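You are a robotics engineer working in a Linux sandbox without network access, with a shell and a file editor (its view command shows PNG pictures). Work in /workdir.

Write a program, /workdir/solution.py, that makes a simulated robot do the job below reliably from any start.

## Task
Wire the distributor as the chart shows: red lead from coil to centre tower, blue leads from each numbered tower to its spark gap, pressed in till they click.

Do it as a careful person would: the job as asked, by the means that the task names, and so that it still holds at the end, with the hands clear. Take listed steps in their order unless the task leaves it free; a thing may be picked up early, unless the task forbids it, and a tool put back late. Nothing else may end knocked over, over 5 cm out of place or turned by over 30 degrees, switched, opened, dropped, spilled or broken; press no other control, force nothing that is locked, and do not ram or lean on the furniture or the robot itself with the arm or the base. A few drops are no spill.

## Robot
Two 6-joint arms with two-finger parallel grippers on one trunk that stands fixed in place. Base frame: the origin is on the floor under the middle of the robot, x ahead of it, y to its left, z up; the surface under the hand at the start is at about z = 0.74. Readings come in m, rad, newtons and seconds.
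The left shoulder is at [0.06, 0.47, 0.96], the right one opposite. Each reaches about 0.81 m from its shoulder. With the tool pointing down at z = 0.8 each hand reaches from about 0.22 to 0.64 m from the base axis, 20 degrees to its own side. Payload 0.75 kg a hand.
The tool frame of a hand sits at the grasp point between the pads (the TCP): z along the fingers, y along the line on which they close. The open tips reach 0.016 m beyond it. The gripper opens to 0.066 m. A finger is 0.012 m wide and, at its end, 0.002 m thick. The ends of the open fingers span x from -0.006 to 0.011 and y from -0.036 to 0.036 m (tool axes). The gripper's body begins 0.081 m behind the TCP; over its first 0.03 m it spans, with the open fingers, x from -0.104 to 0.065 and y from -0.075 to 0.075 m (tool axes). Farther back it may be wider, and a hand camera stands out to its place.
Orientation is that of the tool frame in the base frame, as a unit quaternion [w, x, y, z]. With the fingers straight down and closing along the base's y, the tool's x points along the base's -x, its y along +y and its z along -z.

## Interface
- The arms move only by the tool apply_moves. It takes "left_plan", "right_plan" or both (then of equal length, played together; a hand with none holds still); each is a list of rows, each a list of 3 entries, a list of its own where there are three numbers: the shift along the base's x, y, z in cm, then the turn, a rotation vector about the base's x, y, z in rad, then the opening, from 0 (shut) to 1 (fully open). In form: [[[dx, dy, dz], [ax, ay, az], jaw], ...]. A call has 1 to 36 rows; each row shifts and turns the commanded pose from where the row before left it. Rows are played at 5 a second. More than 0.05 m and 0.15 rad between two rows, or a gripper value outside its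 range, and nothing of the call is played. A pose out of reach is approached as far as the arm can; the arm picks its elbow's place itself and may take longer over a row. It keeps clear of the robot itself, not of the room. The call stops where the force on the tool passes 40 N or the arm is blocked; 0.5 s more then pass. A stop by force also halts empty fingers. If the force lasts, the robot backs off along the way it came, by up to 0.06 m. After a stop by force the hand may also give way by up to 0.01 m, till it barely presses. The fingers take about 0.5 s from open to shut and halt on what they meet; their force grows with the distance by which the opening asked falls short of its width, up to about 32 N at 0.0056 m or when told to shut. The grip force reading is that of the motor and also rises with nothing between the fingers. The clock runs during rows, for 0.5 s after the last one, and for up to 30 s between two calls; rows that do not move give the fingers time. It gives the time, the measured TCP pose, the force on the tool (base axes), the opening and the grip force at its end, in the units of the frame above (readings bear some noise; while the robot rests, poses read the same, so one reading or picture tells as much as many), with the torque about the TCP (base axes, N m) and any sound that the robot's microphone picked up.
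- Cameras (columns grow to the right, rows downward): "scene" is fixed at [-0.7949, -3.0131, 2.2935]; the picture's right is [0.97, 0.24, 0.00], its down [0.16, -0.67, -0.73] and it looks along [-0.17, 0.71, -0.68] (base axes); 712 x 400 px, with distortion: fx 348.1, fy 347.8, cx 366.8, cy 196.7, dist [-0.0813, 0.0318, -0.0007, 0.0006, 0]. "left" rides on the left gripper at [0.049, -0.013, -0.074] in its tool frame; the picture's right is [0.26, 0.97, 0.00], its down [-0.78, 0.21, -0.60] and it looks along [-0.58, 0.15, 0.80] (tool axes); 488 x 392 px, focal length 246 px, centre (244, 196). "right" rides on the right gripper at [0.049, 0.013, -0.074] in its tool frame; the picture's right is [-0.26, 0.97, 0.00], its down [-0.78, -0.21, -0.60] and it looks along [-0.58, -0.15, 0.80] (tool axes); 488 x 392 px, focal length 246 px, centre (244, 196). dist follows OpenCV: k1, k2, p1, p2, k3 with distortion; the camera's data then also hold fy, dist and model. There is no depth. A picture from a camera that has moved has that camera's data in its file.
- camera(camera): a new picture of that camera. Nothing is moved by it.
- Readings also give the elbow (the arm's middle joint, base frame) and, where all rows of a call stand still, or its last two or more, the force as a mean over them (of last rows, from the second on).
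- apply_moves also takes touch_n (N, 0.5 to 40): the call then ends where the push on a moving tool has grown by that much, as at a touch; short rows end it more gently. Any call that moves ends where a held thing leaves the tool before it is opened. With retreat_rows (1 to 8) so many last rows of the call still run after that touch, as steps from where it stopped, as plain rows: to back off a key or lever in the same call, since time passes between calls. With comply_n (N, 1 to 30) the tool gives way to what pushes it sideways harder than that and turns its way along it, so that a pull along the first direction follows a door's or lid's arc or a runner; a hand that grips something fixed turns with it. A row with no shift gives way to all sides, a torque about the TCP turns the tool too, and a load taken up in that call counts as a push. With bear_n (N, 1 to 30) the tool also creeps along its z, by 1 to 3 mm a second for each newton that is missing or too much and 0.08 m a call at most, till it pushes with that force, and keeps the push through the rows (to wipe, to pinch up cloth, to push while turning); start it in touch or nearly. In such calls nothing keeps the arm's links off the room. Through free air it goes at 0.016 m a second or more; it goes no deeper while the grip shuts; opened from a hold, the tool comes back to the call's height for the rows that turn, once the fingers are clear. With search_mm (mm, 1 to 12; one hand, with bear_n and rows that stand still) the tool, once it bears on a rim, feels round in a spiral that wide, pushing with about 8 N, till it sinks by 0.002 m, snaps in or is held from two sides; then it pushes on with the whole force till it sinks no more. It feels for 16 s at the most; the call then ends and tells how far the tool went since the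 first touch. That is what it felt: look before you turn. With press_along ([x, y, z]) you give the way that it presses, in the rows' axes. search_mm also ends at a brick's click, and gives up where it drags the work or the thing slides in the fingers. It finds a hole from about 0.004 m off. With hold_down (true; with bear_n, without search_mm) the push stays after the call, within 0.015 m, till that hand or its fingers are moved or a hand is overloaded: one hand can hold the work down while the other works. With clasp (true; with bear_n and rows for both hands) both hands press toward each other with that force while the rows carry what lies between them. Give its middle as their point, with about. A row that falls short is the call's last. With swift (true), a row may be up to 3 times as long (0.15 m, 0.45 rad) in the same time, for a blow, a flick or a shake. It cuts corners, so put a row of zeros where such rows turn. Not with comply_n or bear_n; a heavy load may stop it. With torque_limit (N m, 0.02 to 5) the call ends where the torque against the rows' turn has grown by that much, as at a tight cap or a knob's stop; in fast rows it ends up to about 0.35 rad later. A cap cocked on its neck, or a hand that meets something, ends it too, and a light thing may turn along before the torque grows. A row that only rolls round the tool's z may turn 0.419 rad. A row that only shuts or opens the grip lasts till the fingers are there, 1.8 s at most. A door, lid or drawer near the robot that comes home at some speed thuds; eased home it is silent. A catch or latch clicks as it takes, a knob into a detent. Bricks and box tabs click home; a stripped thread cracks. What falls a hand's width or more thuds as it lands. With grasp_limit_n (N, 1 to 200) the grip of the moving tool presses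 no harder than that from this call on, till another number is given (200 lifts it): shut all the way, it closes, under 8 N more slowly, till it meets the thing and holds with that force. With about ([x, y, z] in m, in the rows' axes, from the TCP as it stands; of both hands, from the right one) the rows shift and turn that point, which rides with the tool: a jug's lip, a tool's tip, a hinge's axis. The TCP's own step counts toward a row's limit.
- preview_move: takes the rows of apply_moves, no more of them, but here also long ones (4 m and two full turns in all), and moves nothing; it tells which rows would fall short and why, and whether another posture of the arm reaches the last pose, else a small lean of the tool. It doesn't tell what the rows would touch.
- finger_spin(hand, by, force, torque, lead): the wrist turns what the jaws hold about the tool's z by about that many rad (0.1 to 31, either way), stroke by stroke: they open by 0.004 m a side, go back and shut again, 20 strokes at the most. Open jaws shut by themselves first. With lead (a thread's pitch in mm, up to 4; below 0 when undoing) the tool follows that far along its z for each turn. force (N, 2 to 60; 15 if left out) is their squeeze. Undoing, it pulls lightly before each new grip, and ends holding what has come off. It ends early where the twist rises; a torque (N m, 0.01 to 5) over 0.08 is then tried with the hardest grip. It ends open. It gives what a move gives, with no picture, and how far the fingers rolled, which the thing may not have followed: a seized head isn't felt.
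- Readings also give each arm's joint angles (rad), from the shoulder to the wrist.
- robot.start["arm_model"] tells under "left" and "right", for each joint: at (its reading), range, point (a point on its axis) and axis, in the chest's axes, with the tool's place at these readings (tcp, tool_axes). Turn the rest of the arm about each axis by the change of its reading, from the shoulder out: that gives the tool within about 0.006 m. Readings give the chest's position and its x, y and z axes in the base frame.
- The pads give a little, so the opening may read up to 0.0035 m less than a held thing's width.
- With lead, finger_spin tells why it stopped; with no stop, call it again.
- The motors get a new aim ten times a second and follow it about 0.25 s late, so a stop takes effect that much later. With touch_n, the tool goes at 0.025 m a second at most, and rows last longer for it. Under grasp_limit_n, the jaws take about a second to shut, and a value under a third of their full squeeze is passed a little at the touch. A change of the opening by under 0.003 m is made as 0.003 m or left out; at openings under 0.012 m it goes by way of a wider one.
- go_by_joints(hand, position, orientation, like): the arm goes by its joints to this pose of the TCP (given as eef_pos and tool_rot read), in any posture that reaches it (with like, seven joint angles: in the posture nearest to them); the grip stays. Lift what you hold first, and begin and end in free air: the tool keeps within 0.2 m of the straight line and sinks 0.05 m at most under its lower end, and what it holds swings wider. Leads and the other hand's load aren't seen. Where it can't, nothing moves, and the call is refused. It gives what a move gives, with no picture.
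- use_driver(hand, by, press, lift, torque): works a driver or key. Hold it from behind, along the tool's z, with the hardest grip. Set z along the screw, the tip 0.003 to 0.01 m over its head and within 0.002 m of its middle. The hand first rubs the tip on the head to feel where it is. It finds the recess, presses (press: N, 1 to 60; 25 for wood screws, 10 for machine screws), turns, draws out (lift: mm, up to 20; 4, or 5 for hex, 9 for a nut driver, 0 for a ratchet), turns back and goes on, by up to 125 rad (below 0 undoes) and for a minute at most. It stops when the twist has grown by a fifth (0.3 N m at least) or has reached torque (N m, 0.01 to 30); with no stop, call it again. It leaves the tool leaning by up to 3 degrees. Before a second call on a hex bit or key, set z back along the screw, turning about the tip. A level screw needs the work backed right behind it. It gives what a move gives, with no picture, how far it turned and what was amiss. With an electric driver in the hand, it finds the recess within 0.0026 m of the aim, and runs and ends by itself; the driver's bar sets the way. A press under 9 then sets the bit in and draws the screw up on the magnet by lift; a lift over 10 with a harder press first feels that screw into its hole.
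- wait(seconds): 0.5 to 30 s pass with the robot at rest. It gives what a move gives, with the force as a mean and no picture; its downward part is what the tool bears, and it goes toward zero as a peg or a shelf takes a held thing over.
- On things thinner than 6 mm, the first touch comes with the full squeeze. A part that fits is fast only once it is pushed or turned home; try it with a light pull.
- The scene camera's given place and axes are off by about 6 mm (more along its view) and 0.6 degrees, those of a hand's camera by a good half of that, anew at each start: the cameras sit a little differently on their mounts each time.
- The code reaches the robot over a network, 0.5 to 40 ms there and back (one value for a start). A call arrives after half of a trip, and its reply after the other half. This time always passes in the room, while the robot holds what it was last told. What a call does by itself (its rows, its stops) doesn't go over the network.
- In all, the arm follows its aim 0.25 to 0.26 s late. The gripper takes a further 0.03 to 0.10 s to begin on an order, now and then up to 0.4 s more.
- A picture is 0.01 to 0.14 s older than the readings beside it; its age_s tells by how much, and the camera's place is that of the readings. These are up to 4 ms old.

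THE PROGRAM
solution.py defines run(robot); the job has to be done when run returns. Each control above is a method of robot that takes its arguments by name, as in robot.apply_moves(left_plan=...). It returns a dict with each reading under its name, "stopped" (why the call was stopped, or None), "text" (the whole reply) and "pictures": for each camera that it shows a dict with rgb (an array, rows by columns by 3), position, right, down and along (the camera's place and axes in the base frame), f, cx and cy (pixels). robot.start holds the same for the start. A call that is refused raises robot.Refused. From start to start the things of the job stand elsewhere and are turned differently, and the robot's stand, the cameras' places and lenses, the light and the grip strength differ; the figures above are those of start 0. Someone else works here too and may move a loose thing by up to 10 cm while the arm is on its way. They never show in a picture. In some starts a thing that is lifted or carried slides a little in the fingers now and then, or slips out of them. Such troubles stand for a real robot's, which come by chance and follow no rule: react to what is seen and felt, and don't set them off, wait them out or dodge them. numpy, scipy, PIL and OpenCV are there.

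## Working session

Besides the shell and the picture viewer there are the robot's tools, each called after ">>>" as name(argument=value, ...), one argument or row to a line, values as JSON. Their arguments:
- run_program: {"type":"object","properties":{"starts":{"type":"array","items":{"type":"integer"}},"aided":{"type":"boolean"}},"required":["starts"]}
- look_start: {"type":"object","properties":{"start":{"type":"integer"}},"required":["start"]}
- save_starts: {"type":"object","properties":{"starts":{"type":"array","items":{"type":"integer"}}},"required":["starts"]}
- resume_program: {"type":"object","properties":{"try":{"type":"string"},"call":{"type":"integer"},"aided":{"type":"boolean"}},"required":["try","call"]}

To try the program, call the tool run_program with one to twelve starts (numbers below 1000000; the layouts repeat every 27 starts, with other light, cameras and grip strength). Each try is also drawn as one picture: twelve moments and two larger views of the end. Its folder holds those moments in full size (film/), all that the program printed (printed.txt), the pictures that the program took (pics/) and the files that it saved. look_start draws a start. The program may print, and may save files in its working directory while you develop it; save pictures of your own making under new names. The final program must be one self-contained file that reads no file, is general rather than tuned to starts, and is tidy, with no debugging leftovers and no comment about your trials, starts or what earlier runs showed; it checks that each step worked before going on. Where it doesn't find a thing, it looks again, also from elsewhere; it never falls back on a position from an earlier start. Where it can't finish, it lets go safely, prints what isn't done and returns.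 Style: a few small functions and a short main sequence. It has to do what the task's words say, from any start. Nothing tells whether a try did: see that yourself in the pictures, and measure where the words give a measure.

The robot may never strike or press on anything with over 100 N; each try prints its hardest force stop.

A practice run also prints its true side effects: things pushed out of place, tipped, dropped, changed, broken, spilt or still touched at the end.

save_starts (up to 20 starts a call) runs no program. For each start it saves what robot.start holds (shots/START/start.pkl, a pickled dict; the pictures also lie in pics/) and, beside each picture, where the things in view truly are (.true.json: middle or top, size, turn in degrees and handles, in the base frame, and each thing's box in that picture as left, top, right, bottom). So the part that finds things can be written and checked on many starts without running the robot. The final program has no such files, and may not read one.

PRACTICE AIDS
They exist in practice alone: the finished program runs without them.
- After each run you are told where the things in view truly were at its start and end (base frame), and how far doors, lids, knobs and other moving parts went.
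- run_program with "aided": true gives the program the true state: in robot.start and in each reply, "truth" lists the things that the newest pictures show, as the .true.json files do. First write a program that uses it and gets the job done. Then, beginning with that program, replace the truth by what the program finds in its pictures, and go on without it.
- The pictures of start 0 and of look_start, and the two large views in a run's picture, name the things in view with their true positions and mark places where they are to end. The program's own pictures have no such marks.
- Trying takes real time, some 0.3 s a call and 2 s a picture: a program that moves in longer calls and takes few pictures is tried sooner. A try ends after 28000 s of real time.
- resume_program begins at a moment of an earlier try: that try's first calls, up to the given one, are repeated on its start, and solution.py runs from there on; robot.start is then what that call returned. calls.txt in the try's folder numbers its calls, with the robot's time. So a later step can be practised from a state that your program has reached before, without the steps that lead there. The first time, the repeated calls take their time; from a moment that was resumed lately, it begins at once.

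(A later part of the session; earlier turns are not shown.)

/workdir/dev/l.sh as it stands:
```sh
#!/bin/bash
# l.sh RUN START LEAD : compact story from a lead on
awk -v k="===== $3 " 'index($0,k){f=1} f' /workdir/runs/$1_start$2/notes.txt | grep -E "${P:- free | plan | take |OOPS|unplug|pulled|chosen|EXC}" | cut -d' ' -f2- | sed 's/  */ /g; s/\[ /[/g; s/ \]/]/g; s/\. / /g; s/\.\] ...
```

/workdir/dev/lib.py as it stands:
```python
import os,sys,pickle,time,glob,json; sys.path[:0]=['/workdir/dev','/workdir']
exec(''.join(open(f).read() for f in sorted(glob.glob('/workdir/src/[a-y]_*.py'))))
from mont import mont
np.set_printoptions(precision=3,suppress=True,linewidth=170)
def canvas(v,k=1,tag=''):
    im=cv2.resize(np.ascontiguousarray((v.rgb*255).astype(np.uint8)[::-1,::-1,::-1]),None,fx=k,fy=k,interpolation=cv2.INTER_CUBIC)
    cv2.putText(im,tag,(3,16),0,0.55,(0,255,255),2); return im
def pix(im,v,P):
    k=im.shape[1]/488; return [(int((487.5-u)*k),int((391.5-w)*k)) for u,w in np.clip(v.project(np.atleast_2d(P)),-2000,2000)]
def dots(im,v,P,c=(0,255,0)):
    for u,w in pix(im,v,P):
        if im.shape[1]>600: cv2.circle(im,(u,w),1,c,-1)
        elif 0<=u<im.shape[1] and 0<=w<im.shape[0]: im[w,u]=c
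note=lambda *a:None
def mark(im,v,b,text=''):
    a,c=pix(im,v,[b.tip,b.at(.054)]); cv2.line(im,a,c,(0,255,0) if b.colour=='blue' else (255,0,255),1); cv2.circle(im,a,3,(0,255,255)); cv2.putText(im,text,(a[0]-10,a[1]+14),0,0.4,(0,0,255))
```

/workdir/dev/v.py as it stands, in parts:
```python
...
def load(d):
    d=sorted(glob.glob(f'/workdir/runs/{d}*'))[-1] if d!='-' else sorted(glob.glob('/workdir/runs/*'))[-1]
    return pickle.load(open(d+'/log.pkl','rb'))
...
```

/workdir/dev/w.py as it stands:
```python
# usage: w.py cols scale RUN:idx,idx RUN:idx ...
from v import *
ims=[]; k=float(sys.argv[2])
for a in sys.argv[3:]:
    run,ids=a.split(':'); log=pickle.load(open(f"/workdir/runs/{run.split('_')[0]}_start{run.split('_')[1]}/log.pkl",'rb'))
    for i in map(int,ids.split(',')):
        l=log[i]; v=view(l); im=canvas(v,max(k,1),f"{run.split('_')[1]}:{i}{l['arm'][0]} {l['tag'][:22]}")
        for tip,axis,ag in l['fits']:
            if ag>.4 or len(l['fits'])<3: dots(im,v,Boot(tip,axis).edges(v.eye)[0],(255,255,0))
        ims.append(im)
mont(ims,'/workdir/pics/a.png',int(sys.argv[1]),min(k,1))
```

>>> run_program(
  starts=[0,1,2,18,6,10,19,4,5,15,17,24],
  aided=true,
)

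```text
start 0: the program ran to its end; ended at 1377 s after 761 calls; force stops 0; side effects: none; picture: runs/034_start0/film.png
truly, at the start (base frame, m): red ignition lead middle [0.365, 0.243, 0.747]; lead boot middle [0.275, 0.212, 0.748], turned -73.0 degrees; lead boot middle [0.272, 0.19, 0.75], turned -67.0 degrees; blue ignition lead middle [0.452, 0.363, 0.744]; lead boot middle [0.333, 0.396, 0.748], turned -95.0 degrees; lead boot middle [0.329, 0.352, 0.748], turned -95.0 degrees; blue ignition lead middle [0.375, -0.177, 0.744]; blue ignition lead middle [0.429, -0.263, 0.746]; lead boot middle [0.316, -0.229, 0.75], turned 67.0 degrees; lead boot middle [0.308, -0.263, 0.748], turned 94.0 degrees; blue ignition lead middle [0.403, -0.387, 0.744]; lead boot middle [0.28, -0.39, 0.748], turned -79.0 degrees; lead boot middle [0.285, -0.433, 0.748], turned -78.0 degrees; wiring chart middle [0.699, 0.027, 0.873], turned -79.0 degrees
truly, at the end (base frame, m): red ignition lead middle [0.497, 0.108, 0.998]; lead boot middle [0.48, 0.155, 0.898], turned -137.0 degrees; lead boot middle [0.481, 0.05, 0.901], turned -56.0 degrees; blue ignition lead middle [0.429, 0.047, 0.97]; lead boot middle [0.504, 0.075, 0.895], turned -120.0 degrees; lead boot middle [0.369, 0.065, 0.831], turned -91.0 degrees; blue ignition lead middle [0.42, -0.012, 0.976]; lead boot middle [0.368, -0.041, 0.831], turned -15.0 degrees; lead boot middle [0.504, 0.025, 0.895], turned -11.0 degrees; blue ignition lead middle [0.396, -0.054, 0.974]; lead boot middle [0.456, 0.025, 0.895], turned 162.0 degrees; lead boot middle [0.368, -0.094, 0.831], turned 165.0 degrees; blue ignition lead middle [0.403, 0.014, 0.964]; lead boot middle [0.368, 0.012, 0.831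], turned -55.0 degrees; lead boot middle [0.456, 0.074, 0.895], turned -107.0 degrees
All five leads are in.

start 1: the program ran to its end; ended at 2135 s after 1168 calls; force stops 1, the hardest at 40 N; side effects: none; picture: runs/034_start1/film.png
truly, at the start (base frame, m): red ignition lead middle [0.476, 0.228, 0.744]; lead boot middle [0.377, 0.269, 0.748], turned -101.0 degrees; lead boot middle [0.369, 0.226, 0.748], turned -101.0 degrees; blue ignition lead middle [0.357, 0.259, 0.75]; lead boot middle [0.247, 0.222, 0.748], turned -76.0 degrees; lead boot middle [0.258, 0.179, 0.748], turned -75.0 degrees; blue ignition lead middle [0.356, -0.158, 0.778]; blue ignition lead middle [0.461, -0.28, 0.744]; lead boot middle [0.343, -0.319, 0.748], turned -61.0 degrees; lead boot middle [0.364, -0.358, 0.748], turned -61.0 degrees; blue ignition lead middle [0.506, -0.437, 0.744]; lead boot middle [0.382, -0.422, 0.748], turned -87.0 degrees; lead boot middle [0.385, -0.466, 0.748], turned -87.0 degrees; wiring chart middle [0.706, 0.064, 0.873], turned -90.0 degrees
truly, at the end (base frame, m): red ignition lead middle [0.487, 0.05, 1.002]; lead boot middle [0.48, 0.104, 0.898], turned -149.0 degrees; lead boot middle [0.481, 0.0, 0.901], turned -133.0 degrees; blue ignition lead middle [0.424, 0.041, 0.974]; lead boot middle [0.504, 0.024, 0.895], turned -123.0 degrees; lead boot middle [0.368, 0.015, 0.831], turned -126.0 degrees; blue ignition lead middle [0.342, -0.178, 0.803]; lead boot middle [0.475, -0.193, 0.751], turned -19.0 degrees; lead boot middle [0.368, -0.144, 0.831], turned 19.0 degrees; blue ignition lead middle [0.386, -0.012, 0.975]; lead boot middle [0.368, -0.038, 0.831], turned -16.0 degrees; lead boot middle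 [0.455, 0.024, 0.895], turned -42.0 degrees; blue ignition lead middle [0.416, -0.055, 0.976]; lead boot middle [0.368, -0.091, 0.831], turned -9.0 degrees
Stopped: the lead from the gap 4 to the tower 4 won't go in
Not wired: tower 4

start 2: the program ran to its end; ended at 1600 s after 694 calls; force stops 6, the hardest at 55 N; side effects: none; picture: runs/034_start2/film.png
truly, at the start (base frame, m): red ignition lead middle [0.464, 0.357, 0.744]; lead boot middle [0.357, 0.362, 0.748], turned -80.0 degrees; lead boot middle [0.365, 0.318, 0.748], turned -80.0 degrees; blue ignition lead middle [0.341, 0.532, 0.744]; lead boot middle [0.225, 0.487, 0.748], turned -58.0 degrees; lead boot middle [0.248, 0.449, 0.748], turned -58.0 degrees; blue ignition lead middle [0.437, -0.144, 0.746]; lead boot middle [0.311, -0.147, 0.748], turned -77.0 degrees; lead boot middle [0.331, -0.213, 0.755], turned -67.0 degrees; blue ignition lead middle [0.319, -0.19, 0.744]; lead boot middle [0.199, -0.167, 0.748], turned -89.0 degrees; lead boot middle [0.196, -0.212, 0.748], turned -91.0 degrees; blue ignition lead middle [0.444, -0.36, 0.744]; lead boot middle [0.32, -0.372, 0.748], turned -74.0 degrees; lead boot middle [0.332, -0.414, 0.748], turned -74.0 degrees; wiring chart middle [0.629, -0.031, 0.873], turned -92.0 degrees
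truly, at the end (base frame, m): red ignition lead middle [0.436, 0.15, 1.003]; lead boot middle [0.43, 0.205, 0.898], turned -151.0 degrees; lead boot middle [0.43, 0.1, 0.901], turned -102.0 degrees; blue ignition lead middle [0.369, 0.095, 0.972]; lead boot middle [0.453, 0.124, 0.895], turned -83.0 degrees; lead boot middle [0.319, 0.114, 0.832], turned -121.0 degrees; blue ignition lead middle [0.445, -0.15, 0.744]; lead boot middle [0.311, -0.151, 0.748], turned -76.0 degrees; lead boot middle [0.368, -0.26, 0.748], turned -48.0 degrees; blue ignition lead middle [0.392, 0.07, 0.911]; lead boot middle [0.318, 0.063, 0.831], turned -4.0 degrees; lead boot middle [0.367, 0.044, 0.778], turned -14.0 degrees; blue ignition lead middle [0.444, -0.36, 0.744]; lead boot middle [0.32, -0.372, 0.748], turned -74.0 degrees; lead boot middle [0.332, -0.414, 0.748], turned -74.0 degrees
Stopped: the lead from the gap 2 to the tower 2 won't go in
Not wired: tower 2, tower 3, tower 4, gap 3, gap 4

start 18: the program ran to its end; ended at 1653 s after 888 calls; force stops 0; side effects: none; picture: runs/034_start18/film.png
truly, at the start (base frame, m): red ignition lead middle [0.328, 0.169, 0.744]; lead boot middle [0.222, 0.186, 0.748], turned -87.0 degrees; lead boot middle [0.224, 0.142, 0.748], turned -87.0 degrees; blue ignition lead middle [0.334, 0.27, 0.744]; lead boot middle [0.217, 0.312, 0.748], turned -100.0 degrees; lead boot middle [0.21, 0.268, 0.748], turned -100.0 degrees; blue ignition lead middle [0.318, -0.183, 0.785]; blue ignition lead middle [0.333, -0.38, 0.744]; blue ignition lead middle [0.38, -0.553, 0.744]; lead boot middle [0.261, -0.521, 0.748], turned -95.0 degrees; lead boot middle [0.257, -0.565, 0.748], turned -95.0 degrees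; wiring chart middle [0.647, -0.023, 0.873], turned -71.0 degrees
truly, at the end (base frame, m): red ignition lead middle [0.435, -0.002, 1.002]; lead boot middle [0.43, 0.055, 0.898], turned -160.0 degrees; lead boot middle [0.43, -0.05, 0.901], turned -157.0 degrees; blue ignition lead middle [0.373, -0.062, 0.969]; lead boot middle [0.453, -0.026, 0.895], turned -87.0 degrees; lead boot middle [0.318, -0.035, 0.831], turned -133.0 degrees; blue ignition lead middle [0.32, -0.14, 0.956]; lead boot middle [0.319, -0.194, 0.832], turned -46.0 degrees; lead boot middle [0.406, -0.074, 0.895], turned -75.0 degrees; blue ignition lead middle [0.354, -0.086, 0.964]; lead boot middle [0.318, -0.088, 0.831], turned -60.0 degrees; lead boot middle [0.405, -0.026, 0.895], turned -86.0 degrees; blue ignition lead middle [0.367, -0.109, 0.977]; lead boot middle [0.318, -0.141, 0.832], turned -11.0 degrees; lead boot middle [0.454, -0.074, 0.895], turned -3.0 degrees
All five leads are in.

start 6: the program ran to its end; ended at 1820 s after 925 calls; force stops 7, the hardest at 55 N; side effects: none; picture: runs/034_start6/film.png
truly, at the start (base frame, m): red ignition lead middle [0.336, 0.341, 0.744]; lead boot middle [0.23, 0.328, 0.748], turned -71.0 degrees; lead boot middle [0.244, 0.286, 0.748], turned -71.0 degrees; blue ignition lead middle [0.465, 0.527, 0.744]; lead boot middle [0.348, 0.486, 0.748], turned -61.0 degrees; lead boot middle [0.369, 0.447, 0.748], turned -61.0 degrees; blue ignition lead middle [0.371, -0.19, 0.749]; lead boot middle [0.267, -0.124, 0.749], turned -112.0 degrees; lead boot middle [0.251, -0.157, 0.749], turned -113.0 degrees; blue ignition lead middle [0.377, -0.218, 0.748]; lead boot middle [0.251, -0.201,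 0.75], turned -90.0 degrees; lead boot middle [0.26, -0.267, 0.749], turned -77.0 degrees; blue ignition lead middle [0.449, -0.415, 0.744]; lead boot middle [0.331, -0.376, 0.748], turned -98.0 degrees; lead boot middle [0.325, -0.42, 0.748], turned -98.0 degrees; wiring chart middle [0.675, -0.009, 0.873], turned -89.0 degrees
truly, at the end (base frame, m): red ignition lead middle [0.437, 0.151, 1.003]; blue ignition lead middle [0.338, 0.14, 0.941]; lead boot middle [0.318, 0.116, 0.831], turned -136.0 degrees; blue ignition lead middle [0.367, 0.0, 0.865]; lead boot middle [0.319, 0.061, 0.831], turned -63.0 degrees; lead boot middle [0.317, 0.088, 0.873], turned 32.0 degrees; blue ignition lead middle [0.221, 0.071, 0.751]; lead boot middle [0.235, -0.052, 0.749], turned 15.0 degrees; lead boot middle [0.255, -0.042, 0.749], turned -1.0 degrees; blue ignition lead middle [0.449, -0.415, 0.744]; lead boot middle [0.331, -0.376, 0.748], turned -98.0 degrees; lead boot middle [0.325, -0.42, 0.748], turned -98.0 degrees
Stopped: the lead from the gap 2 to the tower 2 won't go in
Not wired: tower 2, tower 3, tower 4, gap 3, gap 4

start 10: the program ran to its end; ended at 1792 s after 1030 calls; force stops 2, the hardest at 48 N; side effects: wj lead a is still touched; picture: runs/034_start10/film.png
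truly, at the start (base frame, m): red ignition lead middle [0.394, 0.331, 0.744]; lead boot middle [0.313, 0.385, 0.748], turned -128.0 degrees; lead boot middle [0.286, 0.35, 0.748], turned -127.0 degrees; blue ignition lead middle [0.515, 0.425, 0.745]; lead boot middle [0.397, 0.461, 0.748], turned -99.0 degrees; lead boot middle [0.392, 0.421, 0.749], turned -95.0 degrees; blue ignition lead middle [0.416, -0.067, 0.744]; lead boot middle [0.292, -0.049, 0.748], turned -84.0 degrees; lead boot middle [0.296, -0.093, 0.748], turned -84.0 degrees; blue ignition lead middle [0.514, -0.227, 0.744]; lead boot middle [0.392, -0.202, 0.748], turned -91.0 degrees; lead boot middle [0.391, -0.246, 0.748], turned -91.0 degrees; blue ignition lead middle [0.506, -0.315, 0.744]; lead boot middle [0.383, -0.296, 0.748], turned -89.0 degrees; lead boot middle [0.384, -0.34, 0.748], turned -89.0 degrees; wiring chart middle [0.674, 0.231, 0.874], turned -98.0 degrees
truly, at the end (base frame, m): red ignition lead middle [0.507, 0.194, 0.989]; lead boot middle [0.48, 0.15, 0.901], turned -101.0 degrees; lead boot middle [0.48, 0.255, 0.899], turned 170.0 degrees; blue ignition lead middle [0.467, 0.167, 0.899]; lead boot middle [0.504, 0.173, 0.896], turned 126.0 degrees; lead boot middle [0.369, 0.165, 0.832], turned -107.0 degrees; blue ignition lead middle [0.425, 0.085, 0.976]; lead boot middle [0.368, 0.059, 0.831], turned -16.0 degrees; lead boot middle [0.504, 0.126, 0.895], turned -24.0 degrees; blue ignition lead middle [0.413, 0.166, 0.903]; lead boot middle [0.456, 0.174, 0.895], turned 49.0 degrees; lead boot middle [0.369, 0.112, 0.831], turned -27.0 degrees; blue ignition lead middle [0.506, -0.315, 0.744]; lead boot middle [0.383, -0.297, 0.748], turned -88.0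 degrees; lead boot middle [0.384, -0.34, 0.748], turned -89.0 degrees
RuntimeError('budget')

start 19: the program ran to its end; ended at 640 s after 323 calls; force stops 3, the hardest at 50 N; side effects: none; picture: runs/034_start19/film.png
truly, at the start (base frame, m): red ignition lead middle [0.381, 0.114, 0.745]; lead boot middle [0.292, 0.13, 0.748], turned -109.0 degrees; lead boot middle [0.277, 0.088, 0.748], turned -107.0 degrees; blue ignition lead middle [0.489, 0.247, 0.747]; lead boot middle [0.404, 0.336, 0.749], turned -126.0 degrees; lead boot middle [0.376, 0.301, 0.749], turned -125.0 degrees; blue ignition lead middle [0.536, -0.348, 0.747]; lead boot middle [0.43, -0.289, 0.748], turned -111.0 degrees; lead boot middle [0.431, -0.291, 0.765], turned -128.0 degrees; blue ignition lead middle [0.486, -0.389, 0.746]; lead boot middle [0.362, -0.376, 0.748], turned -85.0 degrees; lead boot middle [0.367, -0.431, 0.748], turned -81.0 degrees; blue ignition lead middle [0.498, -0.467, 0.744]; lead boot middle [0.378, -0.499, 0.748], turned -65.0 degrees; lead boot middle [0.396, -0.539, 0.748], turned -65.0 degrees; wiring chart middle [0.664, 0.006, 0.874], turned -86.0 degrees
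truly, at the end (base frame, m): red ignition lead middle [0.513, -0.003, 0.982]; lead boot middle [0.48, 0.055, 0.898], turned 175.0 degrees; blue ignition lead middle [0.506, 0.357, 0.857]; blue ignition lead middle [0.536, -0.348, 0.747]; lead boot middle [0.43, -0.289, 0.748], turned -111.0 degrees; blue ignition lead middle [0.486, -0.389, 0.746]; lead boot middle [0.362, -0.376, 0.748], turned -85.0 degrees; lead boot middle [0.367, -0.431, 0.748], turned -81.0 degrees; blue ignition lead middle [0.498, -0.467, 0.744]; lead boot middle [0.378, -0.499, 0.748], turned -65.0 degrees; lead boot middle [0.396, -0.539, 0.748], turned -65.0 degrees
Stopped: the lead from the gap 1 to the tower 1 won't go in
Not wired: tower 1, tower 2, tower 3, tower 4, gap 1, gap 2, gap 3, gap 4

start 4: the program ran to its end; ended at 1407 s after 772 calls; force stops 0; side effects: none; picture: runs/034_start4/film.png
truly, at the start (base frame, m): red ignition lead middle [0.457, 0.191, 0.744]; lead boot middle [0.349, 0.186, 0.748], turned -75.0 degrees; lead boot middle [0.361, 0.143, 0.748], turned -75.0 degrees; blue ignition lead middle [0.467, 0.293, 0.744]; lead boot middle [0.343, 0.302, 0.748], turned -84.0 degrees; lead boot middle [0.347, 0.258, 0.748], turned -84.0 degrees; blue ignition lead middle [0.488, -0.337, 0.744]; lead boot middle [0.381, -0.276, 0.748], turned -110.0 degrees; lead boot middle [0.366, -0.317, 0.748], turned -110.0 degrees; blue ignition lead middle [0.484, -0.426, 0.744]; lead boot middle [0.367, -0.384, 0.748], turned -100.0 degrees; lead boot middle [0.36, -0.427, 0.748], turned -100.0 degrees; blue ignition lead middle [0.557, -0.509, 0.744]; lead boot middle [0.436, -0.48, 0.748], turned -93.0 degrees; lead boot middle [0.434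, -0.524, 0.748], turned -93.0 degrees
truly, at the end (base frame, m): red ignition lead middle [0.532, 0.001, 1.002]; lead boot middle [0.53, 0.055, 0.898], turned -149.0 degrees; lead boot middle [0.53, -0.05, 0.901], turned -155.0 degrees; blue ignition lead middle [0.47, -0.047, 0.974]; lead boot middle [0.553, -0.026, 0.895], turned -99.0 degrees; lead boot middle [0.418, -0.035, 0.831], turned -91.0 degrees; blue ignition lead middle [0.446, -0.145, 0.976]; lead boot middle [0.418, -0.194, 0.831], turned 14.0 degrees; lead boot middle [0.506, -0.075, 0.895], turned 17.0 degrees; blue ignition lead middle [0.452, -0.078, 0.972]; lead boot middle [0.505, -0.026, 0.895], turned -43.0 degrees; lead boot middle [0.418, -0.088, 0.831], turned -26.0 degrees; blue ignition lead middle [0.466, -0.111, 0.975]; lead boot middle [0.418, -0.141, 0.831], turned -30.0 degrees; lead boot middle [0.554, -0.074, 0.895], turned -39.0 degrees
All five leads are in.

start 5: the program ran to its end; ended at 1429 s after 775 calls; force stops 0; side effects: none; picture: runs/034_start5/film.png
truly, at the start (base frame, m): red ignition lead middle [0.4, 0.277, 0.744]; lead boot middle [0.292, 0.272, 0.748], turned -76.0 degrees; lead boot middle [0.303, 0.23, 0.748], turned -76.0 degrees; blue ignition lead middle [0.433, 0.44, 0.744]; lead boot middle [0.311, 0.416, 0.748], turned -69.0 degrees; lead boot middle [0.327, 0.375, 0.748], turned -69.0 degrees; blue ignition lead middle [0.454, -0.184, 0.744]; lead boot middle [0.333, -0.154, 0.748], turned -94.0 degrees; lead boot middle [0.33, -0.197, 0.748], turned -94.0 degrees; blue ignition lead middle [0.476, -0.314, 0.744]; lead boot middle [0.361, -0.267, 0.748], turned -102.0 degrees; lead boot middle [0.352,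 -0.31, 0.748], turned -102.0 degrees; blue ignition lead middle [0.441, -0.377, 0.744]; lead boot middle [0.319, -0.352, 0.748], turned -91.0 degrees; lead boot middle [0.318, -0.396, 0.748], turned -91.0 degrees
truly, at the end (base frame, m): red ignition lead middle [0.53, 0.103, 1.002]; lead boot middle [0.53, 0.155, 0.898], turned -145.0 degrees; lead boot middle [0.53, 0.05, 0.901], turned -144.0 degrees; blue ignition lead middle [0.468, 0.056, 0.974]; lead boot middle [0.553, 0.074, 0.895], turned -86.0 degrees; lead boot middle [0.418, 0.065, 0.831], turned -116.0 degrees; blue ignition lead middle [0.503, -0.008, 0.907]; lead boot middle [0.506, 0.026, 0.895], turned 35.0 degrees; lead boot middle [0.418, -0.094, 0.831], turned -59.0 degrees; blue ignition lead middle [0.448, 0.025, 0.971]; lead boot middle [0.506, 0.074, 0.895], turned -28.0 degrees; lead boot middle [0.418, 0.012, 0.831], turned -16.0 degrees; blue ignition lead middle [0.467, -0.011, 0.976]; lead boot middle [0.418, -0.041, 0.831], turned -10.0 degrees; lead boot middle [0.554, 0.026, 0.895], turned -13.0 degrees
All five leads are in.

start 15: the program ran to its end; ended at 1502 s after 876 calls; force stops 0; side effects: none; picture: runs/034_start15/film.png
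truly, at the start (base frame, m): red ignition lead middle [0.374, 0.221, 0.758]; lead boot middle [0.282, 0.273, 0.748], turned -109.0 degrees; lead boot middle [0.268, 0.231, 0.748], turned -109.0 degrees; blue ignition lead middle [0.43, 0.429, 0.744]; lead boot middle [0.31, 0.461, 0.748], turned -95.0 degrees; lead boot middle [0.306, 0.417, 0.748], turned -95.0 degrees; blue ignition lead middle [0.423, -0.125, 0.744]; lead boot middle [0.297, -0.141, 0.748], turned -59.0 degrees; lead boot middle [0.319, -0.178, 0.748], turned -59.0 degrees; blue ignition lead middle [0.523, -0.215, 0.744]; lead boot middle [0.399, -0.206, 0.748], turned -84.0 degrees; lead boot middle [0.404, -0.25, 0.748], turned -84.0 degrees; blue ignition lead middle [0.375, -0.34, 0.744]; lead boot middle [0.273, -0.27, 0.748], turned -115.0 degrees; lead boot middle [0.254, -0.31, 0.748], turned -115.0 degrees; wiring chart middle [0.689, 0.138, 0.873], turned -89.0 degrees
truly, at the end (base frame, m): red ignition lead middle [0.484, 0.153, 0.995]; lead boot middle [0.481, 0.101, 0.901], turned -64.0 degrees; lead boot middle [0.48, 0.204, 0.898], turned -78.0 degrees; blue ignition lead middle [0.41, 0.126, 0.975]; lead boot middle [0.503, 0.124, 0.895], turned -118.0 degrees; lead boot middle [0.368, 0.115, 0.831], turned -155.0 degrees; blue ignition lead middle [0.41, 0.06, 0.968]; lead boot middle [0.368, 0.062, 0.831], turned -59.0 degrees; lead boot middle [0.456, 0.124, 0.895], turned -76.0 degrees; blue ignition lead middle [0.401, 0.001, 0.976]; lead boot middle [0.368, -0.044, 0.831], turned 24.0 degrees; lead boot middle [0.456, 0.075, 0.896], turned 4.0 degrees; blue ignition lead middle [0.417, 0.04, 0.976]; lead boot middle [0.368, 0.009, 0.831], turned -10.0 degrees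; lead boot middle [0.504, 0.076, 0.895], turned -19.0 degrees
All five leads are in.

start 17: the program ran to its end; ended at 1215 s after 708 calls; force stops 0; side effects: none; picture: runs/034_start17/film.png
truly, at the start (base frame, m): red ignition lead middle [0.35, 0.196, 0.744]; lead boot middle [0.245, 0.216, 0.748], turned -89.0 degrees; lead boot middle [0.244, 0.172, 0.748], turned -89.0 degrees; blue ignition lead middle [0.485, 0.312, 0.744]; lead boot middle [0.36, 0.314, 0.748], turned -81.0 degrees; lead boot middle [0.368, 0.27, 0.748], turned -81.0 degrees; blue ignition lead middle [0.409, -0.216, 0.744]; lead boot middle [0.282, -0.212, 0.748], turned -73.0 degrees; lead boot middle [0.296, -0.254, 0.748], turned -73.0 degrees; blue ignition lead middle [0.384, -0.336, 0.744]; lead boot middle [0.264, -0.306, 0.748], turned -94.0 degrees; lead boot middle [0.261, -0.35, 0.748], turned -94.0 degrees; blue ignition lead middle [0.386, -0.488, 0.744]; lead boot middle [0.28, -0.425, 0.748], turned -111.0 degrees; lead boot middle [0.264, -0.466, 0.748], turned -111.0 degrees; wiring chart middle [0.704, 0.07, 0.873], turned -87.0 degrees
truly, at the end (base frame, m): red ignition lead middle [0.486, 0.05, 1.002]; lead boot middle [0.48, 0.105, 0.898], turned -149.0 degrees; lead boot middle [0.48, 0.0, 0.901], turned -149.0 degrees; blue ignition lead middle [0.422, -0.01, 0.97]; lead boot middle [0.503, 0.024, 0.895], turned -93.0 degrees; lead boot middle [0.368, 0.015, 0.831], turned -131.0 degrees; blue ignition lead middle [0.402, -0.034, 0.967]; lead boot middle [0.368, -0.038, 0.831], turned -83.0 degrees; lead boot middle [0.455, 0.024, 0.895], turned -135.0 degrees; blue ignition lead middle [0.417, -0.057, 0.976];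 lead boot middle [0.368, -0.091, 0.831], turned -5.0 degrees; lead boot middle [0.504, -0.024, 0.895], turned 8.0 degrees; blue ignition lead middle [0.395, -0.095, 0.976]; lead boot middle [0.368, -0.144, 0.831], turned 25.0 degrees; lead boot middle [0.456, -0.024, 0.895], turned 17.0 degrees
All five leads are in.

start 24: the program ran to its end; ended at 1474 s after 789 calls; force stops 0; side effects: none; picture: runs/034_start24/film.png
truly, at the start (base frame, m): red ignition lead middle [0.31, 0.134, 0.745]; lead boot middle [0.203, 0.126, 0.748], turned -74.0 degrees; lead boot middle [0.214, 0.085, 0.749], turned -74.0 degrees; blue ignition lead middle [0.348, 0.22, 0.744]; lead boot middle [0.227, 0.245, 0.748], turned -91.0 degrees; lead boot middle [0.226, 0.201, 0.748], turned -91.0 degrees; blue ignition lead middle [0.366, -0.281, 0.744]; lead boot middle [0.245, -0.254, 0.748], turned -92.0 degrees; lead boot middle [0.243, -0.298, 0.748], turned -92.0 degrees; blue ignition lead middle [0.383, -0.417, 0.744]; lead boot middle [0.273, -0.359, 0.748], turned -108.0 degrees; lead boot middle [0.26, -0.401, 0.748], turned -108.0 degrees; blue ignition lead middle [0.389, -0.5, 0.744]; lead boot middle [0.27, -0.464, 0.748], turned -97.0 degrees; lead boot middle [0.265, -0.508, 0.748], turned -97.0 degrees; wiring chart middle [0.678, -0.135, 0.873], turned -100.0 degrees
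truly, at the end (base frame, m): red ignition lead middle [0.437, -0.002, 1.002]; lead boot middle [0.43, 0.055, 0.898], turned -160.0 degrees; lead boot middle [0.43, -0.05, 0.901], turned -158.0 degrees; blue ignition lead middle [0.374, -0.066, 0.966]; lead boot middle [0.454, -0.026, 0.895], turned -76.0 degrees; lead boot middle [0.318, -0.035, 0.831], turned -120.0 degrees; blue ignition lead middle [0.397, -0.161, 0.937]; lead boot middle [0.406, -0.074, 0.895], turned 61.0 degrees; lead boot middle [0.319, -0.194, 0.831], turned 78.0 degrees; blue ignition lead middle [0.358, -0.088, 0.962]; lead boot middle [0.318, -0.088, 0.831], turned -55.0 degrees; lead boot middle [0.406, -0.026, 0.895], turned -77.0 degrees; blue ignition lead middle [0.366, -0.109, 0.976]; lead boot middle [0.318, -0.141, 0.831], turned -6.0 degrees; lead boot middle [0.454, -0.074, 0.895], turned -1.0 degrees
All five leads are in.
```

```bash
cd /workdir; sed -i 's/|unplug|pulled|/|draw|cable|/' dev/l.sh; echo "#1"; N=50 W=90 dev/l.sh 034 1 2; echo "#2"; N=24 W=90 dev/l.sh 034 2 2; echo "#6"; N=24 W=90 dev/l.sh 034 6 2; echo "#10"; N=50 W=90 dev/l.sh 034 10 1; echo "#19"; N=20 W=90 dev/l.sh 034 19 1; for s in 0 18 4 5 15 17 24; do echo -n "#$s "; P="OOPS|draw|hooked" dev/l.sh 034 $s 0; done
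```

```text
#1
p105 ch [.29 -.242 .745] 22;p111 free [1 -4 -147] [.84 -.37 .39];p111 plan gap 2 75 $48.16 [-87 -75 48] [.55 .78 .29];p111 !! awk;p114 ch [.244 -.22 .745] 30;p120 free [7 1 -141] [.13 -.85 -.51];p120 plan gap 2 115 $99.69 [-28 -61 26] [.51 .7 -.51];p120 !! awk;p123 ch [.348 -.312 .747] 38;p129 free [-12 -72 -87] [-.06 -.25 .97];p129 plan gap 2 65 $20.15 [-3 -67 41] [.2 -.16 .97];p144 take r [-42 -152 70] [.31 .48 .82] $12.55 h 112 -.37 38 28;p164 ch [.389 -.414 .748] 38;p170 free [-2 -66 -81] [-.02 -.22 .98];p170 plan gap 3 80 $2.28 [1 -91 43] [.21 -.06 .98];p187 take r [-4 -94 41] [.18 .13 .97] $.78 h 90 -.13 38 28;p255 ch [.259 -.231 .746] 38;p264 free [-37 57 -141] [.27 .09 .96];p264 plan gap 4 60 $12.09 [-132 -135 27] [.05 .28 .96];p264 !! awk;p267 ch [.272 -.224 .746] 38;p274 free [-24 -9 -50] [.14 -.37 .92];p274 plan gap 4 115 $11.84 [-46 -149 74] [.28 .28 .92];p274 !! awk;p277 ch [.282 -.212 .745] 38;p287 free [-2 -46 -18] [.06 .63 .77];p287 plan gap 4 105 $3.44 [-19 -121 74] [-.62 -.11 .77];p346 draw right -2.99 -50;p346 cable .00;p346 !! fingers missed the cable 2nd/draw_out;p356 take r [-143 -236 18] [.06 .8 .59] $2.61 h 77 -.80 30 28;p360 !!re is no boot between the fingers 2nd/take_loose/shut_on/measure_held;p363 take r [-68 -272 10] [-.01 .97 .25] $4.23 h 24 -.84 30 28;p367 !!re is no boot between the fingers 2nd/take_loose/shut_on/measure_held;p378 take r [44 -178 12] [-.86 .45 .25] $10.54 h 77 -.69 22 28;p381 !! something is in the right hand's way 2nd/take_loose/go;p384 take r [41 -184 14] [-.88 .39 .29] $7.45 h 79 -.59 22 28;p387 !! something is in the right hand's way 2nd/take_loose/go;p390 draw right 7.19 129;p390 !! right arm stop 2nd/draw_out/go;p393 take r [42 -183 14] [-.86 .43 .26] $11.74 h 91 -.86 22 28;p396 !! something is in the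 right hand's way 2nd/take_loose/go;
#2
p92 ch [.197 -.168 .746] 38;p99 free [-106 -78 -72] [.38 -.16 .91];p99 plan gap 2 95 $11.91 [23 -124 40] [.13 .39 .91];p122 take l [-9 -36 39] [.25 .06 .97] $15.77 h 37 -.24 30 28;p122 !! left arm stop 2nd/take_loose/travel;p128 draw right -3.31 97;p128 cable 17.20;p128 !! fingers missed the cable 2nd/draw_out;p134 take l [-10 -37 41] [.2 .09 .98] $19.95 h 36 -.22 38 28;p137 !! something is in the left hand's way 2nd/take_loose/go;p143 take l [-9 -37 41] [.21 .09 .97] $21.86 h 36 -.22 30 28;p146 !! something is in the left hand's way 2nd/take_loose/go;p151 draw right -3.27 83;p151 !! something is in the right hand's way 2nd/draw_out/go;p155 take r [-10 -37 40] [.32 .14 .94] $19.58 h 44 -.33 38 28;p158 !! something is in the right hand's way 2nd/take_loose/go;p162 take l [-15 -42 40] [.37 .18 .91] $23.25 h 38 -.40 30 28;p162 !! left arm stop 2nd/take_loose/travel;p176 take l [-16 -45 39] [.48 .16 .86] $20.27 h 28 -.50 30 28;p179 !! something is in the left hand's way 2nd/take_loose/go;p199 draw right 9.50 79;p199 !! something is in the right hand's way 2nd/draw_out/go;
#6
p98 ch [.269 -.121 .747] 38;p108 free [27 -54 -182] [.12 -.21 .97];p108 plan gap 2 25 $11.85 [-88 -103 67] [.53 .09 .85];p121 take l [-87 -96 64] [.92 .09 .38] $9.76 h 32 -.91 22 28;p198 !! pin did not find the tower 2 2nd/plug/push_home/enter;p215 take r [-53 -278 14] [-.91 .31 .27] $14.26 h 165 -.96 38 28;p294 !! pin did not find the tower 2 2nd/plug/push_home/enter;p300 draw left -3.61 -147;p300 cable .00;p300 !! fingers missed the cable 2nd/draw_out;p303 take l [-53 -261 15] [-.85 .47 .24] $15.21 h -150 -.90 38 28;p306 !! left arm can't reach [.33 -.17 .76] 2nd/take_loose/go;p309 take r [-51 -264 14] [-.82 .46 .32] $16.91 h 94 -.85 38 28;p312 !! right arm did not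 get through its move (fell short) 2nd/take_loose/go;p315 take l [-53 -268 18] [-.76 .62 .21] $15.22 h -154 -.89 38 28;p318 !! left arm can't reach [.33 -.17 .76] 2nd/take_loose/go;p321 draw left 2.66 143;p321 cable 5.70;p330 take l [-129 -130 12] [-.04 1 .06] $15.99 h 142 -1.00 22 22;p333 !!re is no room for the fingers at the loose boot 2nd/take_loose;p337 draw left 49.16 121;p337 !! left arm stop 2nd/draw_out/go;p341 take l [-128 -128 11] [.05 1 -.08] $25.45 h -80 -1.00 22 22;p344 !! left arm did not get through its move (fell short) 2nd/take_loose/go;
#10
p62 ch [.397 .42 .748] 38;p68 free [10 -39 -6] [.05 .08 1];p68 plan gap 1 10 $9.00 [-47 -9 86] [.04 .09 1];p68 !! awk;p71 ch [.293 .355 .748] 38;p78 free [-29 47 -16] [-.32 .01 .95];p78 plan gap 1 -85 $6.33 [-19 61 76] [-.02 .32 .95];p78 !! awk;p82 ch [.323 .421 .748] 38;p88 free [3 -20 -7] [-.02 .14 .99];p88 plan gap 1 -15 $20.47 [-66 8 85] [.02 .14 .99];p104 take l [-70 -5 88] [.05 .13 .99] $7.47 h 65 -.14 30 28;p164 ch [.293 -.049 .746] 0;p170 ch [.39 -.246 .747] 38;p176 free [-7 63 -82] [-.06 .24 .97];p176 plan gap 2 80 $10.74 [-127 -21 26] [-.25 -.02 .97];p223 take l [-126 -55 27] [-.28 -.01 .96] $16.96 h -78 .05 22 28;p223 !! left arm did not get through its move (fell short) 2nd/take_loose/travel;p229 take l [-126 -55 27] [-.27 -.03 .96] $15.62 h -78 .03 22 28;p347 ch [.283 -.078 .746] 30;p353 free [5 -71 -94] [-.02 -.17 .99];p353 plan gap 3 70 $5.95 [4 -97 42] [.15 -.08 .99];p376 take r [-1 -110 40] [.15 .01 .99] $2.23 h 84 -.03 30 28;p398 ch [.381 -.295 .747] 38;p400 EXC RuntimeError('budget') (wire fetch pick_up shut_on look) 1852;
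#19
p55 ch [.372 .304 .747] 38;p62 free [-18 -26 -152] [-.61 .78 -.16];p62 plan gap 1 5 $26.25 [-121 1 23] [-.55 .81 -.18];p62 !! something is in the left hand's way 1st/put_down/go;p63 !! False (left hand oor: row 1 (row 1: the arm can't take that pose from this posture;;p66 ch [.282 .301 .752] 38;p67 !! boot is not where it was expected fetch/pick_up/refind;p70 ch [.284 .303 .751] 38;p71 !! boot is not where it was expected fetch/pick_up/refind;p74 ch [.34 .265 .748] 38;p74 !! something is in the left hand's way fetch/pick_up/go;p77 ch [.524 .281 .747] 0;p77 !! left arm stop fetch/pick_up/go;p80 ch [.307 .314 .751] 38;p81 !! boot is not where it was expected fetch/pick_up/refind;p84 ch [.556 .286 .748] 38;p85 !! boot is not where it was expected fetch/pick_up/refind;p88 ch [.447 .353 .748] 38;p88 !! left arm stop fetch/pick_up/go;p91 ch [.448 .354 .749] 38;
#0 p165 !! awk;
#18 p197 !! awk;p204 !! right arm stop fetch/pick_up/lift_lead/go;p209 !! boot is not where it was expected fetch/pick_up/refind;p215 !! something is in the right hand's way fetch/pick_up/go;p226 !! awk;
#4 p105 !! awk;p114 !! awk;
#5 p111 !! awk;
#15 p19 !! awk;
#17 
#24 p198 !! awk;p203 !! boot is not where it was expected fetch/pick_up/refind;p208 !! boot is not where it was expected fetch/pick_up/refind;
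```

```bash
cd /workdir/dev && python w.py 4 0.8 034_2:91,96,97,99 034_6:97,102,105,108
```

```text
(no output)
```

View /workdir/pics/a.png

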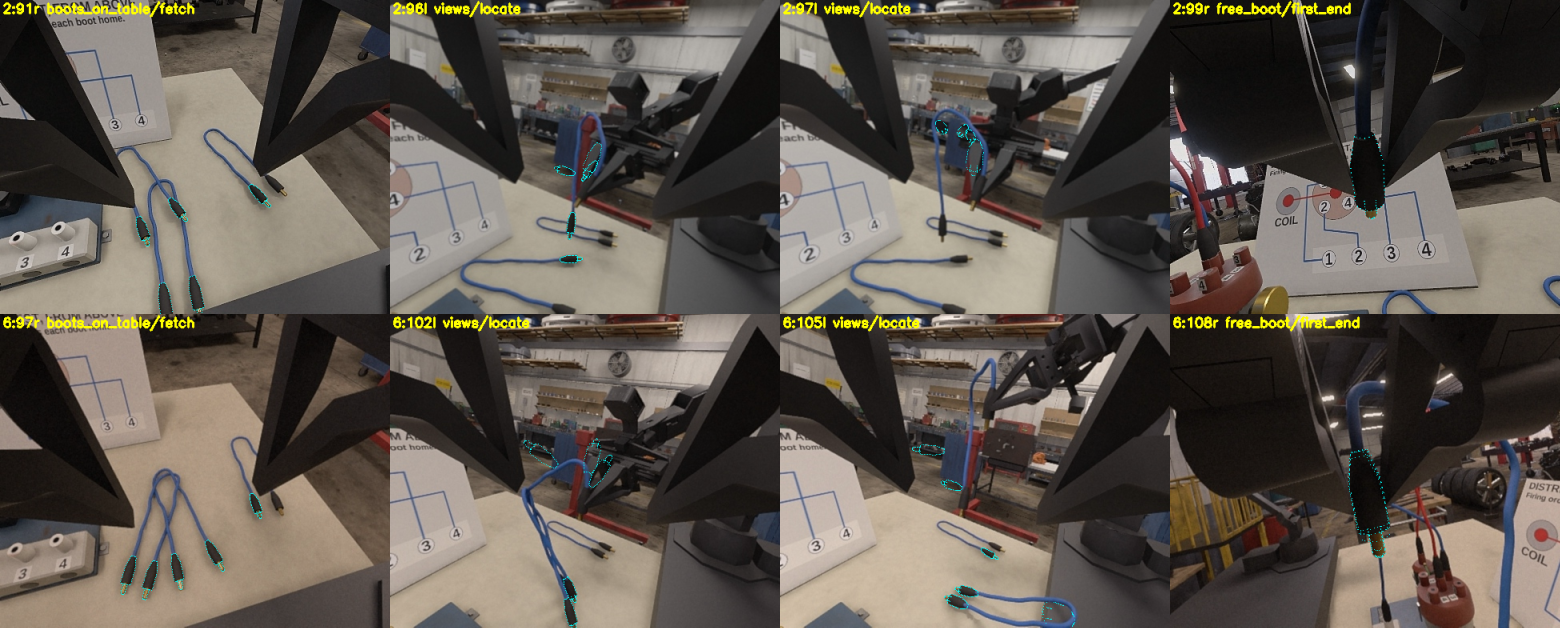

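```bash
cd /workdir/dev && python - <<'EOF'
from v import *
log=pickle.load(open('../runs/034_start2/log.pkl','rb'))
for i in (96,97,98,99,100,101,102,110):
    l=log[i]; print(i,l['tag'],[(t['name'][:4],t['centre'],t.get('tilt'),t.get('yaw'),t.get('top_z')) for t in l['truth'] if 'lead' in t['name'] and t['centre'][2]>.76 and t['centre'][1]<.09])
EOF
cd ..; for s in 4 5 24 18; do echo -n "#$s "; P="OOPS| free | plan |chosen" W=48 N=18 dev/l.sh 034 $s $([ $s -gt 9 ] && echo 3 || echo 2); done
```

```text
96 views/locate [('blue', [0.372, -0.235, 1.009], None, None, 1.075), ('lead', [0.321, -0.15, 0.966], 33, -23.0, None), ('lead', [0.365, -0.218, 0.856], 17, -32.0, None)]
97 views/locate [('blue', [0.405, -0.203, 1.005], None, None, 1.071), ('lead', [0.319, -0.152, 0.964], 32, 5.0, None), ('lead', [0.39, -0.193, 0.852], 16, -3.0, None)]
98 views/locate [('blue', [0.287, -0.247, 1.009], None, None, 1.075), ('lead', [0.324, -0.152, 0.966], 33, -70.0, None), ('lead', [0.295, -0.233, 0.856], 16, -79.0, None)]
99 free_boot/first_end [('blue', [0.288, -0.246, 1.009], None, None, 1.075), ('lead', [0.324, -0.152, 0.966], 33, -70.0, None), ('lead', [0.296, -0.231, 0.857], 16, -79.0, None)]
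100 close_look/bring [('blue', [0.398, -0.025, 0.943], None, None, 1.012), ('lead', [0.331, -0.073, 0.885], 1, 6.0, None), ('lead', [0.391, -0.04, 0.794], 14, 18.0, None)]
101 close_look/pin_offset [('blue', [0.389, 0.068, 0.927], None, None, 1.001), ('lead', [0.317, 0.059, 0.854], 2, 5.0, None), ('lead', [0.375, 0.051, 0.784], 15, 1.0, None)]
102 close_look/pin_offset [('blue', [0.389, 0.068, 0.927], None, None, 1.001), ('lead', [0.317, 0.059, 0.854], 2, 5.0, None), ('lead', [0.375, 0.051, 0.784], 15, 1.0, None)]
110 close_look/pin_offset [('blue', [0.385, 0.068, 0.917], None, None, 0.994), ('lead', [0.318, 0.062, 0.831], 1, 5.0, None), ('lead', [0.373, 0.051, 0.779], 15, -2.0, None)]
#4 p99 ch [.365 -.315 .747] 38;p105 free [4 8 -105] [.71 -.21 .67];p105 plan gap 2 75 $38.75 [-91 -58 51] [.42 .71 ;p105 !! awk;p108 ch [.289 -.256 .748] 30;p114 free [3 -8 -128] [-.15 -.95 -.28];p114 plan gap 2 60 $54.82 [-58 -84 44] [.87 -.39;p114 !! awk;p117 ch [.361 -.423 .747] 38;p123 free [-6 67 -83] [-.11 .21 .97];p123 plan gap 2 65 $8.83 [-126 -2 29] [-.24 -.01;p158 ch [.296 -.193 .752] 0;p164 ch [.441 -.476 .748] 38;p170 free [26 -63 -80] [-.03 -.23 .97];p170 plan gap 3 60 $2.73 [3 -87 44] [.18 -.14 .9;p203 ch [.289 -.273 .747] 22;p209 free [9 -72 -88] [-.02 -.19 .98];p209 plan gap 4 105 $4.01 [4 -104 44] [.19 .03 .;
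#5 p104 ch [.326 -.199 .747] 38;p111 free [5 -1 -146] [-.17 -.96 -.24];p111 plan gap 2 90 $59.22 [-62 -77 47] [.96 .11 ;p111 !! awk;p114 ch [.303 -.104 .746] 0;p120 ch [.347 -.311 .748] 38;p126 free [-12 66 -91] [-.09 .23 .97];p126 plan gap 2 75 $13.16 [-131 -19 29] [-.24 -.;p159 ch [.314 -.353 .747] 38;p165 free [-6 -66 -84] [-.03 -.23 .97];p165 plan gap 3 80 $2.85 [0 -95 44] [.22 -.07 .9;p210 ch [.276 -.216 .747] 38;p217 free [2 67 -80] [-.94 .19 .29];p217 plan gap 4 30 $6.05 [-130 -81 58] [-.89 -.3;
#24 p152 ch [.269 -.465 .747] 38;p158 free [1 -56 -76] [.01 -.18 .98];p158 plan gap 3 85 $1.84 [-8 -82 44] [.18 -0 .98;p191 ch [.243 -.299 .748] 38;p198 free [-14 57 -79] [-.83 -.55 .12];p198 plan tower 4 110 $16.62 [-24 -44 76] [.79 -;p198 !! awk;p202 ch [.273 -.225 .749] -20;p203 !! boot is not where it was expected fetch/;p207 ch [.272 -.198 .751] -20;p208 !! boot is not where it was expected fetch/;p212 ch [.276 -.286 .748] 22;p218 free [-14 65 -82] [-.02 .23 .97];p218 plan gap 4 115 $14.48 [-117 -171 30] [-.2 -;
#18 p153 ch [.262 -.522 .746] 38;p159 free [-4 -72 -90] [-.02 -.22 .98];p159 plan gap 3 80 $3.02 [7 -95 42] [.21 -.06 .9;p190 ch [.412 -.376 .745] 38;p197 free [-23 -3 -43] [.33 -.76 .56];p197 plan gap 4 75 $18.86 [-66 -154 65] [.82 .12;p197 !! awk;p201 ch [.311 -.253 .745] 38;p204 !! right arm stop fetch/pick_up/lift_lead/g;p208 ch [.368 -.278 .748] 30;p209 !! boot is not where it was expected fetch/;p213 ch [.297 -.252 .744] 38;p215 !! something is in the right hand's way fet;p219 ch [.298 -.251 .745] 38;p226 free [16 -21 -8] [-.25 .29 .92];p226 plan gap 4 75 $13.92 [-40 -121 84] [-.34 -.;p226 !! awk;p229 ch [.28 -.365 .75] 38;
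```

```bash
cd /workdir/dev && python w.py 4 0.8 034_4:103,104 034_24:196,197 034_5:214,215,216 034_18:194; grep -hE "^c[0-9]* p(19[67]) " ../runs/034_start24/notes.txt | cut -c1-100;  grep -hE "^c[0-9]* p(21[456]) " ../runs/034_start5/notes.txt | cut -c1-100
```

```text
c570 p196 seen ((1.03 0.88)) pairs (0.60)
c573 p197 seen ((0.77 0.75)) pairs (0.97 0.60 -1.29)
c646 p214 seen ((0.61 0.73)) pairs ()
c648 p215 seen ((1.79 0.75)) pairs (0.12)
c651 p216 seen () pairs (0.12)
```

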